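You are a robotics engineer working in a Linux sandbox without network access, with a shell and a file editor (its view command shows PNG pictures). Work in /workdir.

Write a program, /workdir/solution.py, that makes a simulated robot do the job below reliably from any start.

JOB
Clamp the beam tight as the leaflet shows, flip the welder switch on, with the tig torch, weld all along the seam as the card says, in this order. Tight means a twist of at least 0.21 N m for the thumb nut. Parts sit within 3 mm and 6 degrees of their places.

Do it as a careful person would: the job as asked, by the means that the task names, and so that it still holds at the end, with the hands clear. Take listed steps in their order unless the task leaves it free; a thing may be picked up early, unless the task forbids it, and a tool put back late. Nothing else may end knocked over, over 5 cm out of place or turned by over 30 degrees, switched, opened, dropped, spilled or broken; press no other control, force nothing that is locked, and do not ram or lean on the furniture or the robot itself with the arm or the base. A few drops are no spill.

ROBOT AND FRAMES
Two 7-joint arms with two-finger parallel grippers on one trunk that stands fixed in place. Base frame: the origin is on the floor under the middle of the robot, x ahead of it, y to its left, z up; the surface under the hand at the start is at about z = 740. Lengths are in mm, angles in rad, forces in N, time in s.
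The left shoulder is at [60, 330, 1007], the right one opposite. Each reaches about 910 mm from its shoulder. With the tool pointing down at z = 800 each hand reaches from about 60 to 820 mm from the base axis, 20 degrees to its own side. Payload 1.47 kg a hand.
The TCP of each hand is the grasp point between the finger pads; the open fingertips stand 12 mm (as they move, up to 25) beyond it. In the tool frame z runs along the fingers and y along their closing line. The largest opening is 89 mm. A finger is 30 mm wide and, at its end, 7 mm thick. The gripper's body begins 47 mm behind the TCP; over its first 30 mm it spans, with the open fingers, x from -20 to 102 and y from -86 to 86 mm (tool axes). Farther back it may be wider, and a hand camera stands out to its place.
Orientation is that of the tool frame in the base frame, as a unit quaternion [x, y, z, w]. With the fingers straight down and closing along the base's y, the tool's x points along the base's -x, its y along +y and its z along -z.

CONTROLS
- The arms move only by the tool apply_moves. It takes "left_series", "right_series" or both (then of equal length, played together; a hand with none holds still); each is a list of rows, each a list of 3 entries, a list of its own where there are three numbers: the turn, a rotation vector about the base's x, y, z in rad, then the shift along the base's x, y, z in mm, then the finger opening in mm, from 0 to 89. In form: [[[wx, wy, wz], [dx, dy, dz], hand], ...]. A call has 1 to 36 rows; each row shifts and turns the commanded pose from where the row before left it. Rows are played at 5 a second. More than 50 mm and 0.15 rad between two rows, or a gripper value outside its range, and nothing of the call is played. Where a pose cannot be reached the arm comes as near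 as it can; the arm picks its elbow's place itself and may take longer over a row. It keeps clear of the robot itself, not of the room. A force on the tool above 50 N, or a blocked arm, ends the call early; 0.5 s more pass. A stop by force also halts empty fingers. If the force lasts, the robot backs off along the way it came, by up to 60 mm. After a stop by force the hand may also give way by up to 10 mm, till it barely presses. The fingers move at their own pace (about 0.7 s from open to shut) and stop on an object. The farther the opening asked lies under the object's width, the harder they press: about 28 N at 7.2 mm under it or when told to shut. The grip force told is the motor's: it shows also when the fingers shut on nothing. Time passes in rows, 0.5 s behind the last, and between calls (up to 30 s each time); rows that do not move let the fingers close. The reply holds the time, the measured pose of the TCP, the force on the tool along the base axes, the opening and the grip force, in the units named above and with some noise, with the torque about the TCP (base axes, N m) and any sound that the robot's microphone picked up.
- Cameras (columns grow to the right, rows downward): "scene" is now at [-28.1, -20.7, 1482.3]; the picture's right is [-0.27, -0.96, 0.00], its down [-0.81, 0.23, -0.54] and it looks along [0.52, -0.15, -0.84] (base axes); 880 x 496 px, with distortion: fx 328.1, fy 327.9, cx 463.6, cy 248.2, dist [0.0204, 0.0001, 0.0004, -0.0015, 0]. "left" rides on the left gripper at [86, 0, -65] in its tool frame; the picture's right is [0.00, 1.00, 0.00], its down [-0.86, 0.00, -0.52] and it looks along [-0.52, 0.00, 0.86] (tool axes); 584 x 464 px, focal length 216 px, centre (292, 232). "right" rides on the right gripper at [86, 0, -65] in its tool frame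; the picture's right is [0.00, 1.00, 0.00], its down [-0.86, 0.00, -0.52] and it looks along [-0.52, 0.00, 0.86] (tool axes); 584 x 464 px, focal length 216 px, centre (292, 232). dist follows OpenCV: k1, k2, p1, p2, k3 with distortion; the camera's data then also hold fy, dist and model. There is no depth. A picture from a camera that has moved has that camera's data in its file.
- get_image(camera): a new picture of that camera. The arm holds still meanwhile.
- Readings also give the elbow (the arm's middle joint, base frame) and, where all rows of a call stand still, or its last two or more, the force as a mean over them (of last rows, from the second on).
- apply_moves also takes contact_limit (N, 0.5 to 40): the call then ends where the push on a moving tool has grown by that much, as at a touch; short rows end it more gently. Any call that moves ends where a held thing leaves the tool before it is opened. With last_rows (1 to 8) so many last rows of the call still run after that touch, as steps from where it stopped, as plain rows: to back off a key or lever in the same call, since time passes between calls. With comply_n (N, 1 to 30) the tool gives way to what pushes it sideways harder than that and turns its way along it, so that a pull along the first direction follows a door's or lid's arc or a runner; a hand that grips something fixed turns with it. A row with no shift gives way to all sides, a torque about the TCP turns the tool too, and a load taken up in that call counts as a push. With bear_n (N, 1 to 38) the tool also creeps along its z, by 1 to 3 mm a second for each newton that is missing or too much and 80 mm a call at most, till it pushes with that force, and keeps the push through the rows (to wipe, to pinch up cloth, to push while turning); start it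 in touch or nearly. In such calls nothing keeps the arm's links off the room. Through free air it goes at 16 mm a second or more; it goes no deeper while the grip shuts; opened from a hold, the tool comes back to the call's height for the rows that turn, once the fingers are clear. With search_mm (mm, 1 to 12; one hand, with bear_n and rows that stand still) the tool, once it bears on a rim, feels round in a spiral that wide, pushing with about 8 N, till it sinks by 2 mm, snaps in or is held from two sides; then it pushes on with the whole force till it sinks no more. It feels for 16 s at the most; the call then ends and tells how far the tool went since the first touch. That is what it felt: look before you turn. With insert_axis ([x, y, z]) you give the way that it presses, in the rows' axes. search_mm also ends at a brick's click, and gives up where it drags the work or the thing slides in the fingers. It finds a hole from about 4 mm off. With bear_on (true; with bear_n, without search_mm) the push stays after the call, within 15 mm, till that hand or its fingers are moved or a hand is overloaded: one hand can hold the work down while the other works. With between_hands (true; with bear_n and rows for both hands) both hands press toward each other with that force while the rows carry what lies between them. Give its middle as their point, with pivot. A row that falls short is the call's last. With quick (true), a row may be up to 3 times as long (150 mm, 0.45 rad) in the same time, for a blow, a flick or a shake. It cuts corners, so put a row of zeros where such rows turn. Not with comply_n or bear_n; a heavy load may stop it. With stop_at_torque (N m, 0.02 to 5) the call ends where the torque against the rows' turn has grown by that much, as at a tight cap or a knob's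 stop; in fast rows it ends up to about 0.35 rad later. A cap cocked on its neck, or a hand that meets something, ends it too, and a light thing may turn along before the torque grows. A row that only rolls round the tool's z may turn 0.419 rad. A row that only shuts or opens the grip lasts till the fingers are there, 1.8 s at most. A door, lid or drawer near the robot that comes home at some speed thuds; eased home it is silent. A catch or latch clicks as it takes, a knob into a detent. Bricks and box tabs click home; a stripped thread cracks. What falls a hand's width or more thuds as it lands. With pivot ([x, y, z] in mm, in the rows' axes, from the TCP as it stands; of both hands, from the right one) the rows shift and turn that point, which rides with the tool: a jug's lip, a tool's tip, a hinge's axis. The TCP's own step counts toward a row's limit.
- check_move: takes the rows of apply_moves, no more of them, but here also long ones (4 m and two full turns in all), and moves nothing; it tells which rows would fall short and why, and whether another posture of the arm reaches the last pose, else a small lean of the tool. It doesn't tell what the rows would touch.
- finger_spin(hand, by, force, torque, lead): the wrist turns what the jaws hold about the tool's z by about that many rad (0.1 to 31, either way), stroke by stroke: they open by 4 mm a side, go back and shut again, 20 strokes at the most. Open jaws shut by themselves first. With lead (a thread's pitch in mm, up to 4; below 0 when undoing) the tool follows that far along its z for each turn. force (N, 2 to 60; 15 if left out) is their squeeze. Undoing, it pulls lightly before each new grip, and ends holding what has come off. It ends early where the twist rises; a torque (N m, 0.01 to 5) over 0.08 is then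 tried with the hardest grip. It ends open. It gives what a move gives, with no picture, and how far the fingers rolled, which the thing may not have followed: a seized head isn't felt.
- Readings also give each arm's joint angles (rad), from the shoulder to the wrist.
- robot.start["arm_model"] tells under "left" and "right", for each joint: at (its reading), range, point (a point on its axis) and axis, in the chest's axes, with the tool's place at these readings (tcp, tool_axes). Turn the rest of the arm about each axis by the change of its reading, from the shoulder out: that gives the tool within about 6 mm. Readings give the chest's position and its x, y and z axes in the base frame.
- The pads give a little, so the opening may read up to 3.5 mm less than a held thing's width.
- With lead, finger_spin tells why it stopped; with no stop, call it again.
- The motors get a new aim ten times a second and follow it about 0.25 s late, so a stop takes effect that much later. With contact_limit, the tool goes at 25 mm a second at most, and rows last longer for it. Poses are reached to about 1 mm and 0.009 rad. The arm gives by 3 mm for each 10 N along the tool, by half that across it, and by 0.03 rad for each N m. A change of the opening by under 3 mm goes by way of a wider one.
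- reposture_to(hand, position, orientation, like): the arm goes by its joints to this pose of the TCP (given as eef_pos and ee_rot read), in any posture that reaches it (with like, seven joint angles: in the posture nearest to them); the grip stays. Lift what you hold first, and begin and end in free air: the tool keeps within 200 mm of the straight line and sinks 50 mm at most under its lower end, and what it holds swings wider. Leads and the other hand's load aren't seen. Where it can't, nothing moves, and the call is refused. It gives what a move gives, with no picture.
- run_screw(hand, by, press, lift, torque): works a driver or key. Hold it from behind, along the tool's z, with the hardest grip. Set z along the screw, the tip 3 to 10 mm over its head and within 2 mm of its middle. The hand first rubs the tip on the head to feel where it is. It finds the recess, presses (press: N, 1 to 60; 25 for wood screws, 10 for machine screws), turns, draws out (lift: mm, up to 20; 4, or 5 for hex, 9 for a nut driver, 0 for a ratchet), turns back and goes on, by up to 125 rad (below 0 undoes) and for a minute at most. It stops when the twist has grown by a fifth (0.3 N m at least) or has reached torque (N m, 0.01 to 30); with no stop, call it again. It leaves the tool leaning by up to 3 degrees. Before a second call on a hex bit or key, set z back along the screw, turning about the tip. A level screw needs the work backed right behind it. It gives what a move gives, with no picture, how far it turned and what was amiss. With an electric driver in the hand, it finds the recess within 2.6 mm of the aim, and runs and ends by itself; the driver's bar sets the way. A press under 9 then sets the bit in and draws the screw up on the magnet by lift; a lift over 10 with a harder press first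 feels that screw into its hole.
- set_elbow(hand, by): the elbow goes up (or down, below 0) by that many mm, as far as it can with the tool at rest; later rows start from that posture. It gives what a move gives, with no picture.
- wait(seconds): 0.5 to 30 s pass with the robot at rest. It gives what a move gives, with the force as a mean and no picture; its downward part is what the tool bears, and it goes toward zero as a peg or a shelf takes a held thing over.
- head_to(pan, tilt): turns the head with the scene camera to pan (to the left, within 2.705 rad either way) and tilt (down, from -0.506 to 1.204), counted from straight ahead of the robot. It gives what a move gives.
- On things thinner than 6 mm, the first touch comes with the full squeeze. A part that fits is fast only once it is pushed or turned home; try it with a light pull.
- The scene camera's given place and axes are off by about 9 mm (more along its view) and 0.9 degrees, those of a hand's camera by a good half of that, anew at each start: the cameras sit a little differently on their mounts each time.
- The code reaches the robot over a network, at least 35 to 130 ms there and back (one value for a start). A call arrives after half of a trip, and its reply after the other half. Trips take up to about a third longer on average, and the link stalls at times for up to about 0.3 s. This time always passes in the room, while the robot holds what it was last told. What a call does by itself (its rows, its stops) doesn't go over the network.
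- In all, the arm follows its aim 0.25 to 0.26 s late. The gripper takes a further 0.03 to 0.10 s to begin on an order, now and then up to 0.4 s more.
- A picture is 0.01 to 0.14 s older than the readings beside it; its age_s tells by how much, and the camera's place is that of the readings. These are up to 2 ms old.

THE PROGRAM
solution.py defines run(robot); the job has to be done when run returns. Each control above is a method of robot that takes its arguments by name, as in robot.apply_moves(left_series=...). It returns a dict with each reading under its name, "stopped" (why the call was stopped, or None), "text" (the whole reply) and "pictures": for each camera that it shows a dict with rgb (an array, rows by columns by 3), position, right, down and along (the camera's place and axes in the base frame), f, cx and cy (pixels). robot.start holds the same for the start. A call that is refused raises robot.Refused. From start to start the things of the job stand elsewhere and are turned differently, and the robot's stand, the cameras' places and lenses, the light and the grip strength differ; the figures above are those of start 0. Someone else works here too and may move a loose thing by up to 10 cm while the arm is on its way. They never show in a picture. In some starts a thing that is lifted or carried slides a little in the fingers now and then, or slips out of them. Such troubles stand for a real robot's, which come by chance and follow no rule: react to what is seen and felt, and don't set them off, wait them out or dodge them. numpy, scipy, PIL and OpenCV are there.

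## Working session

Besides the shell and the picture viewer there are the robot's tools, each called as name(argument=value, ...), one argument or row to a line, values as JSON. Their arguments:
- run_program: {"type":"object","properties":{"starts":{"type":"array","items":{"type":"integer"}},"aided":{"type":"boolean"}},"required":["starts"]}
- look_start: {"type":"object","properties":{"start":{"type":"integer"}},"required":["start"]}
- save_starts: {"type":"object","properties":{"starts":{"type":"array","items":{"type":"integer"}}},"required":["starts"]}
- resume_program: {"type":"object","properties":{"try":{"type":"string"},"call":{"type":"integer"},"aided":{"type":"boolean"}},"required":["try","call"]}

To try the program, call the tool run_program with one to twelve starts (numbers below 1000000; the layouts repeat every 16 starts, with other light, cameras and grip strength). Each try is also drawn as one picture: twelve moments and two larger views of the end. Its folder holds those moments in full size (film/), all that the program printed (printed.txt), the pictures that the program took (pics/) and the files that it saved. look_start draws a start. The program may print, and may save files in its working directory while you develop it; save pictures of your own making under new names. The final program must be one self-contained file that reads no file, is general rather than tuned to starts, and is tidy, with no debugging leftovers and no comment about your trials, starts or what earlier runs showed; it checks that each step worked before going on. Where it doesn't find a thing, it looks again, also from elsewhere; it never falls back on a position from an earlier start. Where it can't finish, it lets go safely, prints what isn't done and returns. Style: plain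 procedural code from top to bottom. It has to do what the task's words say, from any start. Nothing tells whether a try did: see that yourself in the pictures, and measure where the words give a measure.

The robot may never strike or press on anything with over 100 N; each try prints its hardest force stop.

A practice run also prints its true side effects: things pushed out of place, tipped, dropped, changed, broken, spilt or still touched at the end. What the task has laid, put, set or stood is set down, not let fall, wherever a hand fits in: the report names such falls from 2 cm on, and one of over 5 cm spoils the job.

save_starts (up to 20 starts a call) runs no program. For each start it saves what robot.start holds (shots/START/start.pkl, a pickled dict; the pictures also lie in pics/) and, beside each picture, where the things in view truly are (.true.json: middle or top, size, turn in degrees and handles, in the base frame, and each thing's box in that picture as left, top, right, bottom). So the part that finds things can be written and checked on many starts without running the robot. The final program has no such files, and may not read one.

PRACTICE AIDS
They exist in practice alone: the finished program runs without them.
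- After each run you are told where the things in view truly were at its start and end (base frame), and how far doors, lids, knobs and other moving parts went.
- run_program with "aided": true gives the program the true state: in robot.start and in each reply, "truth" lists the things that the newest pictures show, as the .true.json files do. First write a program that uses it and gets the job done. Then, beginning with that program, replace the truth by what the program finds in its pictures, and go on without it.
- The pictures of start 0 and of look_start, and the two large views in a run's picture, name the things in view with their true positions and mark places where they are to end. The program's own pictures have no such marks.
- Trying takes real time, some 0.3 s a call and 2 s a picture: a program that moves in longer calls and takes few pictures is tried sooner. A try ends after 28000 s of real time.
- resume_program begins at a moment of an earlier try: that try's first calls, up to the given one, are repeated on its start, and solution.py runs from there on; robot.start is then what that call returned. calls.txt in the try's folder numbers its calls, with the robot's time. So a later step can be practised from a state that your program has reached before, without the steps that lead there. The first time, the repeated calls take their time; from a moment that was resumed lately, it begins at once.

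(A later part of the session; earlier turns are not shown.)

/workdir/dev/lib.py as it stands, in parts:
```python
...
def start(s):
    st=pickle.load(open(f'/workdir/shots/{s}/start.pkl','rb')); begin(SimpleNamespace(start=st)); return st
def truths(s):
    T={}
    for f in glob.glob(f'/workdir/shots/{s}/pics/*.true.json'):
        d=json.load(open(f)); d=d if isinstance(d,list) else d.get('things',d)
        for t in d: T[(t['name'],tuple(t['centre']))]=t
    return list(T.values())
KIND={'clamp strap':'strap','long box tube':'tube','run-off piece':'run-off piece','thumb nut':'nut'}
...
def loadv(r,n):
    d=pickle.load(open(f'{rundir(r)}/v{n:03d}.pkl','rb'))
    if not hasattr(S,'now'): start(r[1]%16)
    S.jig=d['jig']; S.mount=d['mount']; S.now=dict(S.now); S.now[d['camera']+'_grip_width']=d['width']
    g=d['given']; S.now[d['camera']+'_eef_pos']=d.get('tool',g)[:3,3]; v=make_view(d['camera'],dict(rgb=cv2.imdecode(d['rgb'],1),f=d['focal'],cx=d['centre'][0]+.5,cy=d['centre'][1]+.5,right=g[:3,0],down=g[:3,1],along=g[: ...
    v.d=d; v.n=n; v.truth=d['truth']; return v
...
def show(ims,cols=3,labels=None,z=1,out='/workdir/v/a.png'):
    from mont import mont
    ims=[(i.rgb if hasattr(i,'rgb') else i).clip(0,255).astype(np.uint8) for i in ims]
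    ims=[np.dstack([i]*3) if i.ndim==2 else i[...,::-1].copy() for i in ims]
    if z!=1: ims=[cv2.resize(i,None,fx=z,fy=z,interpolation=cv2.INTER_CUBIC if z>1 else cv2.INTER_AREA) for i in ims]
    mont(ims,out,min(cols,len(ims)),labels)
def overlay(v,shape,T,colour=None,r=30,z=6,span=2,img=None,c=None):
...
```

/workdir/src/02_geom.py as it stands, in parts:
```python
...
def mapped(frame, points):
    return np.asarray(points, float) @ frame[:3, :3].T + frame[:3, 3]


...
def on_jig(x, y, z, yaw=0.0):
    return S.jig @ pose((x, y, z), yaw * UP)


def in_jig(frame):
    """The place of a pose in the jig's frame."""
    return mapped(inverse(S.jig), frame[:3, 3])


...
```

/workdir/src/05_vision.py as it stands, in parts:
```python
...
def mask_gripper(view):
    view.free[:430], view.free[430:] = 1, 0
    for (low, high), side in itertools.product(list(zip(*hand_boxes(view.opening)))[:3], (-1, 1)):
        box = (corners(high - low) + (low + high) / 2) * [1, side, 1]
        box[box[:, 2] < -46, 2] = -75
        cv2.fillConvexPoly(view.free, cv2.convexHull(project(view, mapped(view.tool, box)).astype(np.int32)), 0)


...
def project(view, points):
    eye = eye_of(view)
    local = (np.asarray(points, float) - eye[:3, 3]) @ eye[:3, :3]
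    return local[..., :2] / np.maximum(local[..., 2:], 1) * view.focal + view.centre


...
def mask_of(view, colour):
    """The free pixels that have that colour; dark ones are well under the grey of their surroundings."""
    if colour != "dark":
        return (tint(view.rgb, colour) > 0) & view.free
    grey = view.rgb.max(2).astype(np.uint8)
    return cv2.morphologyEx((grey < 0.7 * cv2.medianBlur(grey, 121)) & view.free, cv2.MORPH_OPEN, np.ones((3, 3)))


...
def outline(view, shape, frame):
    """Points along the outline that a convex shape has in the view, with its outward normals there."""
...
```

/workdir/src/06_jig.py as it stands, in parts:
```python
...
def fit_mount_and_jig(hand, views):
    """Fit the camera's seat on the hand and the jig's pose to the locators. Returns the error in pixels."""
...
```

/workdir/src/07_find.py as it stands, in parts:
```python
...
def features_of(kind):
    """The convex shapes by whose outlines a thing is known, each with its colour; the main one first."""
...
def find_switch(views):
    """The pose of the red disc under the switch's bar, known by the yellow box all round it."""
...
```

```bash
cd /workdir && cat src/07*.py src/10*.py; for f in log.py t1.py sub.py lib.py tfind.py; do echo "#### $f"; cat dev/$f; done
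```

```text
# ---------------------------------------------------------------- finding the parts

def features_of(kind):
    """The convex shapes by whose outlines a thing is known, each with its colour; the main one first."""
    if kind == "tube":
        return [(corners((400, 21, 0)) + 12.5 * UP, "bright")]
    if kind == "nut":
        return [(np.concatenate([ring(14.4, -4.3), ring(14.4, 8.5)]), "red"), (ring(4.2, 8.5), "dark")]
    if kind == "strap":
        return [(corners(SIZE[kind]), "green"), (ring(4.75, 7), "dark")]
    if kind == "knob":
        return [(np.concatenate([ring(20, 0), ring(20, -4)]), "red")]
    if kind == "torch":
        cup = np.concatenate([ring(5.2, 7.6), ring(7.5, 23.7), ring(7.5, 37)])
        return [(np.concatenate([corners((120, 20, 15)), corners((120, 15, 20))]), "dark"),
                (mapped(pose(TORCH_TIP, (0, -TORCH_RAKE, 0)), cup), "pink")]
    return [(np.concatenate([corners(size) for size in ((50, 25, 20), (50, 23.5, 23.5), (50, 20, 25))]), "dark")]


def fit_outlines(views, features, guess, spreads, spans):
    """Fit the features to the edges of their colours.

    The spreads tell how far the pose may be from the guess: three shifts and three turns, in its own axes.
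    Returns the pose, and the share of the main outline in view that has an edge on it.
    """
    scales = np.append(spreads, [0.5] * len(features))

    def placed(values):
        return guess @ pose(*(values * scales)[:6].reshape(2, 3))

    def errors(values, found):
        frame, widening = placed(values), (values * scales)[6:]
        return np.concatenate([edge_errors(view, edges, frame) - widening[k] for k, view, edges in found] + [0.3 * values])

    values = np.zeros(len(scales))
    for span in spans:
        frame = placed(values)
        found = [(k, view, edges_near(view, *outline(view, shape, frame), frame, colour, span))
                 for k, (shape, colour) in enumerate(features) for view in views]
        for _ in range(4):
            misses = errors(values, found)
            slopes = np.array([errors(values + nudge, found) - misses for nudge in 1e-3 * np.eye(len(values))]) / 1e-3
            weights = 1 / (1 + (4 * misses / span) ** 2)
            weights[-len(values):] = 10
            values -= np.linalg.solve(slopes * weights @ slopes.T, slopes * weights @ misses)
    main = found[:len(views)]
    hits = (np.abs(errors(values, main)[:-len(values)]) < 1).sum()
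    return placed(values), hits / max(sum(edges[3] for _, _, edges in main), 20)


def fit_part(views, kind, guess):
    """The pose near the guess, at its height, that fits the nearest views best, and how well it does (0 to 1)."""
    views = [view for view in views if sampled(view.free, project(view, guess[None, :3, 3]))[0]]
    views = sorted(views, key=lambda view: length(view.given[:3, 3] - guess[:3, 3]))[:4]
    if not views:
        return guess, 0.0
    round_part = kind in ("nut", "knob")
    return fit_outlines(views, features_of(kind), guess, (10, 10, 0, 0, 0, 0 if round_part else 0.6), (6, 4, 2))


def on_bench(places):
    """Whether the places lie on the stretch of bench round the jig, in front of the leaflet and the card."""
    local = mapped(inverse(S.jig), places)
    return (local[..., 0] > -275) & (local[..., 0] < 235) & (np.abs(local[..., 1]) < 590)


def ground_height(place):
    """How high over the bench a loose part would rest at that place."""
    x, y, _ = np.abs(mapped(inverse(S.jig), place))
    if x < 26 and y < 226 and sum(part.kind == "tube" and part.done for part in S.parts) == 2:
        return BEAM_TOP
    return PLATE_TOP if x < 72 and y < 245 else 0.0


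def tube_guesses(views):
    """Poses of long bright bands in the views, laid together on the level of a lying tube's top."""
    cell, middle = 3.0, 180
    steps = (np.arange(2 * middle + 1) - middle) * cell
    grid = mapped(S.jig, np.stack(np.meshgrid(steps, steps, [25.0]), -1)[:, :, 0])
    total, weight = np.zeros(grid.shape[:2]), np.full(grid.shape[:2], 1e-3)
    for view in views:
        pixels = project(view, grid)
        seen = sampled(view.free, pixels).astype(float)
        shade = np.log(sampled(cv2.blur(view.rgb[..., 2], (2, 2)), pixels + 0.5) + 30)
        shade -= cv2.blur(shade * seen, (31, 31)) / (cv2.blur(seen, (31, 31)) + 1e-6)
        trust = seen * on_bench(grid) * (300 / length(grid - view.given[:3, 3])).clip(0, 1.3) ** 4
        total, weight = total + trust * shade, weight + trust
    bands = []
    for degrees in range(-90, 90, 2):
        swing = cv2.getRotationMatrix2D((middle, middle), degrees, 1)
        shade = cv2.warpAffine((total / weight).astype(np.float32), swing, weight.shape)
        top, flank = cv2.blur(shade, (5, 5)), cv2.blur(shade, (5, 1))
        ridge = (top - np.maximum(np.roll(flank, 5, 0), np.roll(flank, -5, 0))).clip(-0.1, 0.15)
        band = uniform_filter1d(ridge, 133, axis=1)
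        for line, column in np.argwhere((band == cv2.dilate(band, np.ones((15, 151)))) & (band > 0.06)):
            x, y = (cv2.invertAffineTransform(swing) @ [column, line, 1] - middle) * cell
            guess = on_jig(x, y, 12.5, math.radians(degrees))
            if on_bench(mapped(guess, corners((340, 0, 0)))).all():
                bands.append((band[line, column], guess))
    return distinct(bands, "tube")[:4]


def small_part_guesses(views, kind):
    """Poses for the patches of the part's colour that have about the right size."""
    (shape, colour), guesses = features_of(kind)[0], []
    for view in views:
        for middle, area in zip(*blobs(mask_of(view, colour), 30)):
            for level in (BEAM_TOP, PLATE_TOP, 0.0):
                place = on_level(view, [middle], level + SIZE[kind][2] / 2)[0]
                expected = cv2.contourArea(cv2.convexHull(project(view, shape + place).astype(np.float32)))
                if on_bench(place) and ground_height(place) == level and 0.4 * expected < area < 2 * expected:
                    guesses.append((area, pose(place)))
    yaws = [0] if kind == "nut" else np.arange(4) * math.pi / 4
    return [guess @ pose(turn=yaw * UP) for guess in distinct(guesses, kind) for yaw in yaws]


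def overlap(one, other, kind):
    """Whether two poses are too near each other to be those of two parts."""
    offset = mapped(inverse(one), other[:3, 3])
    return abs(offset[1]) < 20 and abs(offset[0]) < max(20, SIZE[kind][0] / 2)


def distinct(scored, kind):
    """The poses of (score, pose) pairs, best first, without those that overlap a better one."""
    kept = []
    for _, frame in sorted(scored, key=lambda pair: -pair[0]):
        if not any(overlap(other, frame, kind) for other in kept):
            kept.append(frame)
    return kept


def sightings(views, kind):
    """The poses of the parts of that kind that the views show, best first."""
    guesses = tube_guesses(views) if kind == "tube" else small_part_guesses(views, kind)
    fits = [fit_part(views, kind, guess) for guess in guesses]
    return distinct([(score, frame) for frame, score in fits if score > 0.55], kind)


def nearer_hand(place):
    return min(HANDS, key=lambda hand: length(place - shoulder(hand)) + 200 * S.parked[hand])


def more_views(near=None):
    """Views taken one after another: of the place where a thing was last, then of the whole bench."""
    stations = [] if near is None else [(near, 310, math.pi), (near, 260, math.pi / 2)]
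    for heading in (math.pi, math.pi / 2):
        stations += [(on_jig(x, y, 15)[:3, 3], 320, heading)
                     for x, y in ((50, 390), (-150, 0), (-130, 390), (130, 40), (-60, -260))]
    for target, distance, heading in stations:
        yield from look_at(nearer_hand(target), target, distance, yaw_of(S.jig) + heading)


def search(what, finder, views, near=None):
    """What the finder makes of the views; while that is nothing, views from elsewhere are added to them."""
    found, further = finder(views) if views else None, more_views(near)
    while found is None:
        views.append(next(further, None))
        if views[-1] is None:
            raise RuntimeError(f"{what} can't be found")
        found = finder(views)
    return found


def find_pair(views, kind):
    fixtures = np.concatenate([S.fixtures["switch"], S.fixtures["torch"]])
    found = [frame for frame in sightings(views, kind) if length(fixtures - frame[:3, 3]).min() > 45]
    return found[:2] if len(found) >= 2 else None


def find_again(part):
    """Look for a part that isn't where it was thought to be."""
    def finder(views):
        twins = [other.pose for other in S.parts if other.kind == part.kind and other is not part]
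        return next((frame for frame in sightings(views, part.kind) if not overlap(twins[0], frame, part.kind)), None)

    last = part.pose[:3, 3] * [1, 1, 0] + (S.jig[2, 3] + 15) * UP
    part.pose = search(f"a {part.kind}", finder, [], last)


def find_switch(views):
    """The pose of the red disc under the switch's bar, known by the yellow box all round it."""
    guesses = []
    for view in views:
        for place in on_level(view, blobs(mask_of(view, "red"), 80)[0], KNOB_FOOT + 5):
            box = sampled(view.rgb, project(view, ring(33, -9) + place))
            if on_bench(place) and (tint(box, "yellow") > 0).mean() > 0.5:
                guesses.append((-length(view.given[:3, 3] - place), pose(place - 5 * UP)))
    fits = [fit_part(views, "knob", guess) for guess in distinct(guesses, "nut")]
    return next((frame for frame, score in fits if score > 0.35), None)


def find_torch(views):
    """The pose of the torch in its rest, known by its pink cup and dark handle."""
    cup = features_of("torch")[1][0].mean(0)
    handle, guesses = np.outer(np.arange(-55, 90, 8), [1, 0, 0]), []
    for view in views:
        for place in on_level(view, blobs(mask_of(view, "pink"), 25)[0], TORCH_REST + cup[2]):
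            for yaw in np.radians(np.arange(0, 360, 3)) if on_bench(place) else ():
                guess = pose(place, yaw * UP) @ pose(-cup)
                pixels = project(view, mapped(guess, handle))
                dark = sampled(view.free, pixels) & (sampled(view.rgb, pixels).max(1) < 0.75 * np.median(view.rgb[:280]))
                guesses += [(dark.mean(), guess)] if dark.mean() > 0.8 else []
    fits = [fit_part(views, "torch", guess) for guess in distinct(guesses, "nut")[:6]]
    frame, score = max(fits, key=lambda fit: fit[1], default=(None, 0))
    return frame if score > 0.5 else None


def survey():
    """Find the jig, the welder's switch, the torch and the eight loose parts."""
    find_jig()
    views = calibrate("right")
    views += look_at("right", on_jig(-90, -350, 60)[:3, 3], 240, yaw_of(S.jig) + math.pi)
    S.knob = search("the welder's switch", find_switch, views)
    S.fixtures["switch"] = np.concatenate([filled_box(shifted(S.knob, -26 * UP), (96, 84, 44)),
                                           filled_box(shifted(S.knob, 10 * UP), (28, 28, 20))])
    S.torch = SimpleNamespace(kind="torch", pose=search("the torch", find_torch, views))
    S.fixtures["rest"] = filled_box(shifted(S.torch.pose, -38 * UP), (100, 28, 76))
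    S.fixtures["torch"] = np.concatenate([filled_box(S.torch.pose, (170, 20, 20)),
                                          filled_box(S.torch.pose @ pose((92, 0, -12)), (30, 16, 90))])
    views += calibrate("left")
    views += look_at("left", on_jig(50, 390, 15)[:3, 3], 320, yaw_of(S.jig) + math.pi)
    for kind in ("nut", "strap", "run-off piece", "tube"):
        pair = search(f"the second {kind}", lambda views, kind=kind: find_pair(views, kind), views)
        S.parts += [SimpleNamespace(kind=kind, pose=frame, done=False) for frame in pair]
# ---------------------------------------------------------------- the job

def begin(robot):
    S.robot, S.now = robot, robot.start
    S.arm, S.chest = robot.start["arm_model"], np.array(robot.start["chest position"], float)
    S.bias = dict.fromkeys(HANDS, 0 * UP)
    S.aim = {hand: tool(hand) for hand in HANDS}
    S.opening = dict.fromkeys(HANDS, WIDE_OPEN)
    S.parked = dict.fromkeys(HANDS, False)
    S.mount = dict.fromkeys(HANDS + ("scene",), np.eye(4))
    S.jig = pose(BENCH_HEIGHT * UP)
    S.parts = []
    S.fixtures = {hand: np.concatenate([ring(75, z) + shoulder(hand) for z in range(-260, 80, 20)]) for hand in HANDS}


def run(robot):
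    begin(robot)
    find_jig()
    views = calibrate("right") + calibrate("left")
#### log.py
import pickle as _pk, time as _tm, traceback as _tb
np.set_printoptions(precision=2, suppress=True, linewidth=200)
D = SimpleNamespace(n=0, depth=0, truth=None, stack=[])
def _s(v):
    if isinstance(v, np.ndarray) and v.shape == (4, 4):
        w = Rotation.from_matrix(v[:3, :3]).as_euler('ZYX', degrees=True) if v[2, 2] > 0 else np.degrees(np.r_[lean_and_heading(v)[1], lean_and_heading(v)[0][:2]])
        return '<%.1f %.1f %.1f|%.1f %.1f %.1f>' % (*(in_jig(v) if abs(v[2, 3]) > 400 else v[:3, 3]), *w)
    if isinstance(v, np.ndarray): return str(v) if v.size < 12 else 'arr'
    if isinstance(v, (float, np.floating)): return '%.2f' % v
    if isinstance(v, SimpleNamespace):
        return 'V%s' % getattr(v, 'n', '') if hasattr(v, 'rgb') else '{' + ' '.join(_s(x) for k, x in vars(v).items() if k in ('kind', 'pose', 'hand', 'take', 'leave', 'cost', 'score')) + '}'
    if isinstance(v, (list, tuple)): return '[' + ' '.join(_s(x) for x in v[:9]) + (' ..]' if len(v) > 9 else ']')
    return 'fn' if callable(v) else str(v)
def say(*a): print('%6.1f' % S.now['time'], ' ' * D.depth, *[_s(x) for x in a], flush=True)
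def _trace(name):
    f = globals().get(name)
    if not f: return
    def g(*a, **k):
        D.depth += 1; D.stack.append(name); t = _tm.process_time()
        try: r = f(*a, **k)
        finally: D.depth -= 1; D.stack.pop()
        t = _tm.process_time() - t
        say(name, *a, '->', r, '(cpu %.1f)' % t if t > 1.5 else '')
        return r
    globals()[name] = g
_make_view = make_view
def make_view(camera, picture):
    v = _make_view(camera, picture); v.n = D.n; D.n += 1
    d = dict(vars(v)); d['rgb'] = cv2.imencode('.png', v.rgb.astype(np.uint8))[1]; d['free'] = None
    d.update(width=width(camera) if camera in HANDS else 0, truth=D.truth, jig=S.jig, mount=dict(S.mount), stack=list(D.stack), time=S.now['time'],
             parts=[{k: x for k, x in vars(p).items() if not isinstance(x, SimpleNamespace)} for p in S.parts])
    _pk.dump(d, open('v%03d.pkl' % v.n, 'wb'))
    return v
class _Spy:
    def __init__(s, r): s.r = r; s.start = r.start; s.Refused = r.Refused; D.truth = r.start.get('truth'); s.n = 0
    def __getattr__(s, name):
        def g(**k):
            s.n += 1
            try: r = getattr(s.r, name)(**k)
            except s.Refused as e:
                say('REFUSED', name, str(e)[:200]); raise
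            D.truth = r.get('truth', D.truth)
            if name != 'get_image':
                ex = [l.split('; the commanded')[0].replace('the force on the tool changed by as much as was asked', 'CONTACT')[:170] for l in r['text'].split('\n') if not l.startswith(('left_', 'right_', 'chest', 'head', 'time', 'left joints', 'right joints'))]
                h = k.get('hand') or ('left' if 'left_series' in k else 'right')
                if ex and name != 'check_move': print('%6.1f' % r['time'], ' ' * D.depth, '#%d' % s.n, ex, 'F', r[h + '_wrist_force'], 'T', r[h + '_wrist_torque'], 'w', r[h + '_grip_width'], 'at', np.array(r[h + '_eef_pos']) - S.jig[:3, 3], *(('q', np.array(r[h + '_joint angles'])) if 'CONTACT' not in str(ex) else ()), flush=True)
            return r
        return g
_run = run
def run(robot):
    t = _tm.time(); print('wall', _tm.strftime('%H:%M:%S'))
    for name in TRACE.split(): _trace(name)
    try: (globals().get('trial') or _run)(_Spy(robot))
    except Exception: print(_tb.format_exc())
    print('END robot time', S.now['time'], 'calls', S.robot.n, 'views', D.n, 'real', round(_tm.time() - t), 'wall', _tm.strftime('%H:%M:%S'))
TRACE = 'find_jig fit_mount_and_jig look_at'
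#### t1.py
def trial(robot):
    begin(robot); find_jig(); say(S.jig[:3,3])
    calibrate('right'); say('JIG', S.jig[:3,3], yaw_of(S.jig)*1000, S.mount['right'])
    for t,d,hd in (((-100,-340,60),250,math.pi),((-130,-325,60),230,math.pi/2),((-65,-440,60),190,math.pi),((-150,-60,25),280,math.pi)):
        look_at('right',on_jig(*t)[:3,3],d,hd)
    calibrate('left'); say('JIG', S.jig[:3,3], yaw_of(S.jig)*1000, S.mount['left'])
    for t,d,hd in (((120,60,15),330,math.pi),((60,380,15),330,math.pi),((-130,380,15),330,math.pi),((-150,30,25),280,math.pi),((-150,100,25),280,-math.pi/2)):
        look_at('left',on_jig(*t)[:3,3],d,hd)
#### sub.py
def sub(f,a,b,n=1):
    import glob
    if not f.endswith('.py'): f=glob.glob(f'/workdir/src/{f}*.py')[0]
    s=open(f).read(); assert a in s,('MISSING',f,a[:80]); assert n==0 or s.count(a)==n,('COUNT',s.count(a),a[:80]); open(f,'w').write(s.replace(a,b))
def put(f,name,text):
    import glob,re
    f=glob.glob(f'/workdir/src/{f}*.py')[0]; s=open(f).read()
    m=re.search(r'^def %s\(.*?(?=\n\n\n|\Z)'%name,s,re.S|re.M); assert m,name
    open(f,'w').write(s[:m.start()]+text.strip('\n')+(s[m.end():] or '\n') if text else s[:m.start()]+s[m.end():].lstrip('\n'))
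#### lib.py
import glob,pickle,json,time,sys
exec(''.join(open(f).read()+'\n\n' for f in sorted(glob.glob('/workdir/src/[0-9]*.py'))))
np.set_printoptions(precision=2,suppress=True,linewidth=200)
def start(s):
    st=pickle.load(open(f'/workdir/shots/{s}/start.pkl','rb')); begin(SimpleNamespace(start=st)); return st
def truths(s):
    T={}
    for f in glob.glob(f'/workdir/shots/{s}/pics/*.true.json'):
        d=json.load(open(f)); d=d if isinstance(d,list) else d.get('things',d)
        for t in d: T[(t['name'],tuple(t['centre']))]=t
    return list(T.values())
KIND={'clamp strap':'strap','long box tube':'tube','run-off piece':'run-off piece','thumb nut':'nut'}
def tpose(t): return pose(t['centre'],np.radians(t['yaw']+(90 if t['name']=='clamp strap' else 0))*UP)
def rundir(r): return '/workdir/runs/%03d_start%d'%r
def loadv(r,n):
    d=pickle.load(open(f'{rundir(r)}/v{n:03d}.pkl','rb'))
    if not hasattr(S,'now'): start(r[1]%16)
    S.jig=d['jig']; S.mount=d['mount']; S.now=dict(S.now); S.now[d['camera']+'_grip_width']=d['width']
    g=d['given']; S.now[d['camera']+'_eef_pos']=d.get('tool',g)[:3,3]; v=make_view(d['camera'],dict(rgb=cv2.imdecode(d['rgb'],1),f=d['focal'],cx=d['centre'][0]+.5,cy=d['centre'][1]+.5,right=g[:3,0],down=g[:3,1],along=g[:3,2],position=g[:3,3]))
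    v.d=d; v.n=n; v.truth=d['truth']; return v
def nviews(r): return len(glob.glob(rundir(r)+'/v???.pkl'))
def show(ims,cols=3,labels=None,z=1,out='/workdir/v/a.png'):
    from mont import mont
    ims=[(i.rgb if hasattr(i,'rgb') else i).clip(0,255).astype(np.uint8) for i in ims]
    ims=[np.dstack([i]*3) if i.ndim==2 else i[...,::-1].copy() for i in ims]
    if z!=1: ims=[cv2.resize(i,None,fx=z,fy=z,interpolation=cv2.INTER_CUBIC if z>1 else cv2.INTER_AREA) for i in ims]
    mont(ims,out,min(cols,len(ims)),labels)
def overlay(v,shape,T,colour=None,r=30,z=6,span=2,img=None,c=None):
    c=(project(v,T[:3,3]) if c is None else np.array(c)).round().astype(int); im=cv2.getRectSubPix((v.rgb if img is None else img).clip(0,255).astype(np.uint8),(2*r+1,2*r+1),(float(c[0]),float(c[1])))
    im=cv2.resize(im,None,fx=z,fy=z,interpolation=cv2.INTER_NEAREST if z>3 else cv2.INTER_CUBIC); f=lambda p:tuple(((p-c+r+.5)*z).astype(int).tolist())
    if shape is not None:
        P,N=outline(v,shape,T) if not isinstance(shape,tuple) else shape
        for p in project(v,mapped(T,P)): cv2.circle(im,f(p),1,(0,255,255),-1)
        if colour:
            for p in edges_near(v,P,N,T,colour,span)[2]: cv2.circle(im,f(p),1,(255,255,0),-1)
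    return im
#### tfind.py
from lib import *
def err(f,T,kind):
    t=min(T,key=lambda t:length(t[:2,3]-f[:2,3])); d=mapped(inverse(t),f[:3,3]); return np.r_[d[:2],0 if kind=='nut' else np.degrees(wrapped(yaw_of(f)-yaw_of(t),np.pi))]
if __name__=='__main__':
  for s in (0,1,8,10,11,12):
    st=start(s); V={n:loadv((11,s),n) for n in range(1,20)}
    fit_mount_and_jig('right',[V[n] for n in [3,4,5,6,7,8,10]]); fit_mount_and_jig('left',[V[n] for n in range(11,20)]); [mask_gripper(v) for v in V.values()]
    for ns in eval(sys.argv[1]):
      vs=[V[n] for n in ns]
      for kind in KIND.values():
        t=time.time(); T=[tpose(t) for t in truths(s) if KIND.get(t['name'])==kind]
        G=tube_guesses(vs) if kind=='tube' else small_part_guesses(vs,kind); F=[fit_part(vs,kind,g) for g in G]
        K=distinct([(sc,f) for f,sc in F],kind); t=time.time()-t
        print(s,kind[:5],'%.1fs'%t,*['%.2f%s'%([sc for f,sc in F if f is k][0],np.round(err(k,T,kind),1) if length(err(k,T,kind)[:2])<30 else 'X%s'%in_jig(k).astype(int)) for k in K[:4]])
```

```bash
cd /workdir/dev && cat > tsw.py <<'E'
from lib import *
ims=[];lab=[]
for s in (0,1,12):
    st=start(s); V={n:loadv((11,s),n) for n in range(3,11)}
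    print(fit_mount_and_jig('right',[V[n] for n in [3,4,5,6,7,8,10]])); [mask_gripper(v) for v in V.values()]
    for n in (7,):
        v=V[n]; ims+=[v,mask_of(v,'red')*255+mask_of(v,'yellow')*100.,mask_of(v,'pink')*255.+mask_of(v,'dark')*100.]
    print([(t['name'],t['centre'],t['size'],t['yaw']) for t in truths(s) if t['name'] not in KIND])
show(ims,3)
E
python3 tsw.py
```

```text
0.233466804624431Traceback (most recent call last):
  File "/workdir/dev/tsw.py", line 8, in <module>
    print([(t['name'],t['centre'],t['size'],t['yaw']) for t in truths(s) if t['name'] not in KIND])
                                  ~^^^^^^^^
KeyError: 'size'
```

View /workdir/v/a.png

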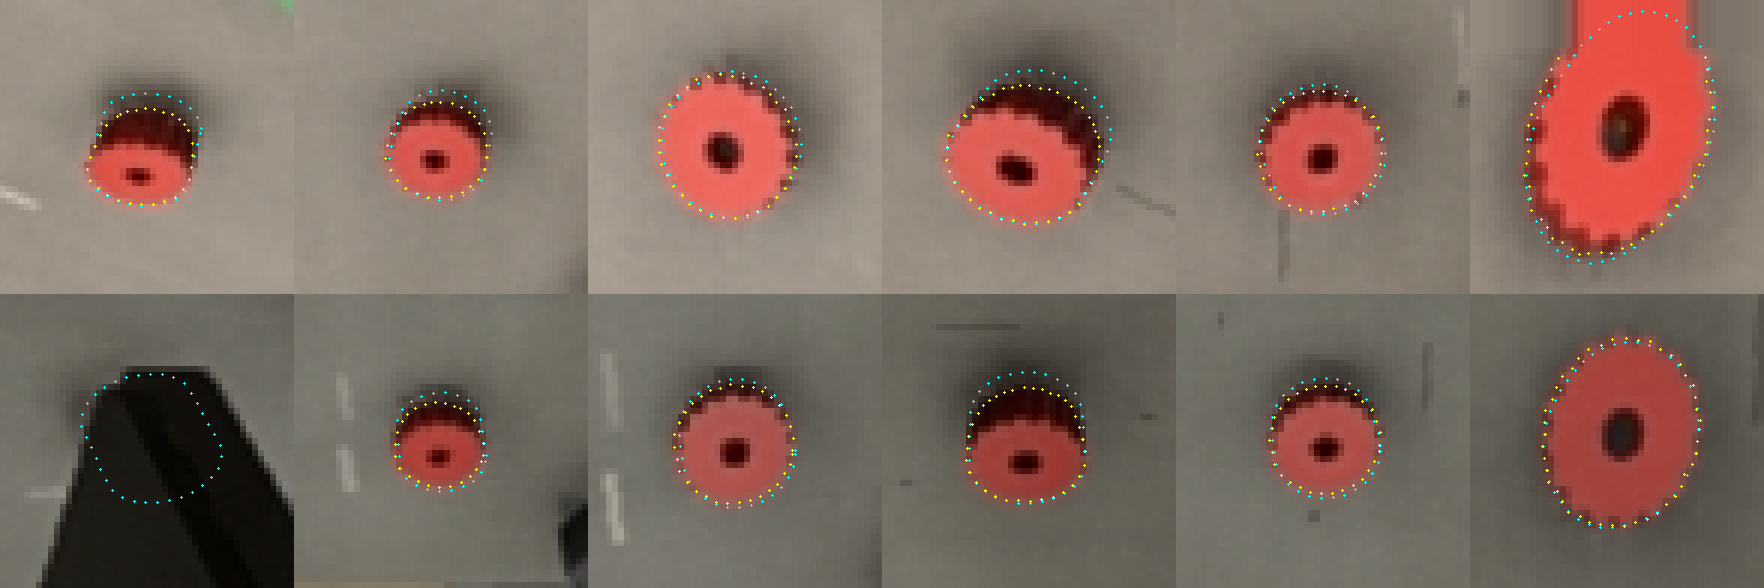

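```bash
cd /workdir/dev && sed -i "s/print(\[(t\['name'\].*/if s==0: print([t for t in truths(s) if t['name'] not in KIND])/" tsw.py && python3 tsw.py
```

```text
0.233466804624431
[{'name': 'welder switch', 'centre': [450.0, -660.0, 791.0], 'handles': [[450.0, -660.0, 798.0]], 'moves': 'turns', 'axis': [0.0, 0.0, -1.0], 'pivot': [450.0, -660.0, 780.0], 'now': 0.0, 'shut_open': [0.0, 90.0]}, {'name': 'tig torch', 'centre': [424.0, -545.0, 804.0], 'size': [194.0, 20.0, 90.0], 'yaw': 0.0, 'tilt': 0, 'foot_top_z': [759.0, 849.0], 'handles': [[437.0, -545.0, 816.0]], 'box': [0, 171, 31, 226]}, {'name': 'beam jig', 'centre': [515.0, -220.0, 772.0], 'size': [490.0, 144.0, 65.0], 'yaw': -90.0, 'tilt': 0, 'foot_top_z': [740.0, 805.0], 'box': [76, 176, 310, 241]}]
0.20916785650166655
0.21669063048957604
```

View /workdir/v/a.png

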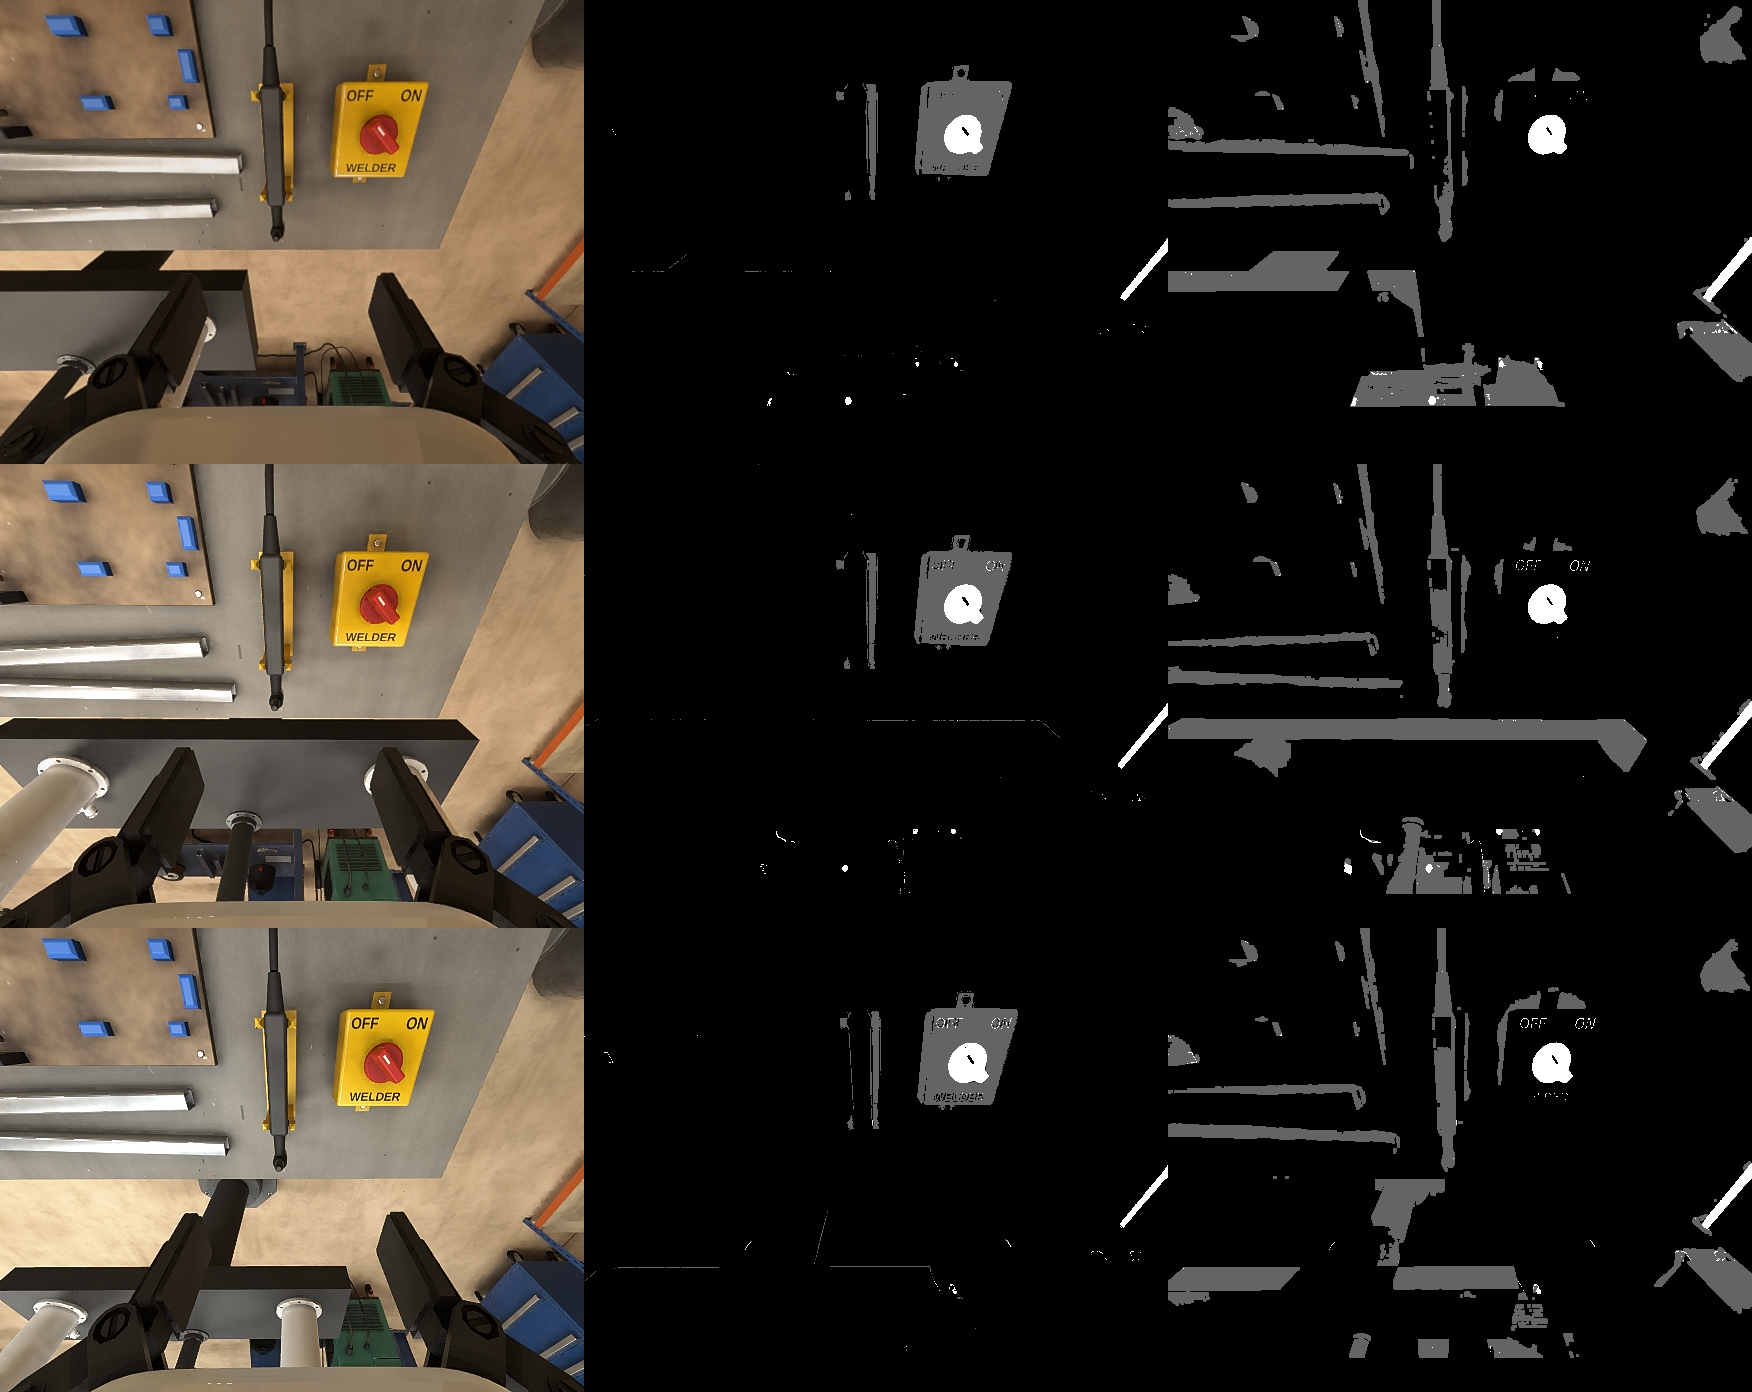

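```bash
cd /workdir/dev && cat > tsw.py <<'E'
from lib import *
ims=[];lab=[]
for s in (0,12):
    st=start(s); V={n:loadv((11,s),n) for n in range(3,11)}
    print(fit_mount_and_jig('right',[V[n] for n in [3,4,5,6,7,8,10]])); [mask_gripper(v) for v in V.values()]
    T=on_jig(-78,-325,76,np.pi); K=on_jig(-65,-440,48)
    for n in (3,4,5,6,7,8,9,10):
        v=V[n]; F=features_of('torch')
        P,N=(np.concatenate(p) for p in zip(*[outline(v,f[0],T) for f in F]))
        ims+=[overlay(v,(P,N),T,None,r=72,z=3,c=project(v,mapped(T,(40,0,0))))]; lab+=[str(n)]
    k=find_switch([V[n] for n in (3,4,7,8,10)]); print(k if k is None else in_jig(k))
show(ims,4,lab)
E
python3 tsw.py
```

```text
0.233466804624431
[ -65.12 -439.3    48.  ]
0.21669063048957604
[ -64.93 -439.25   48.  ]
```

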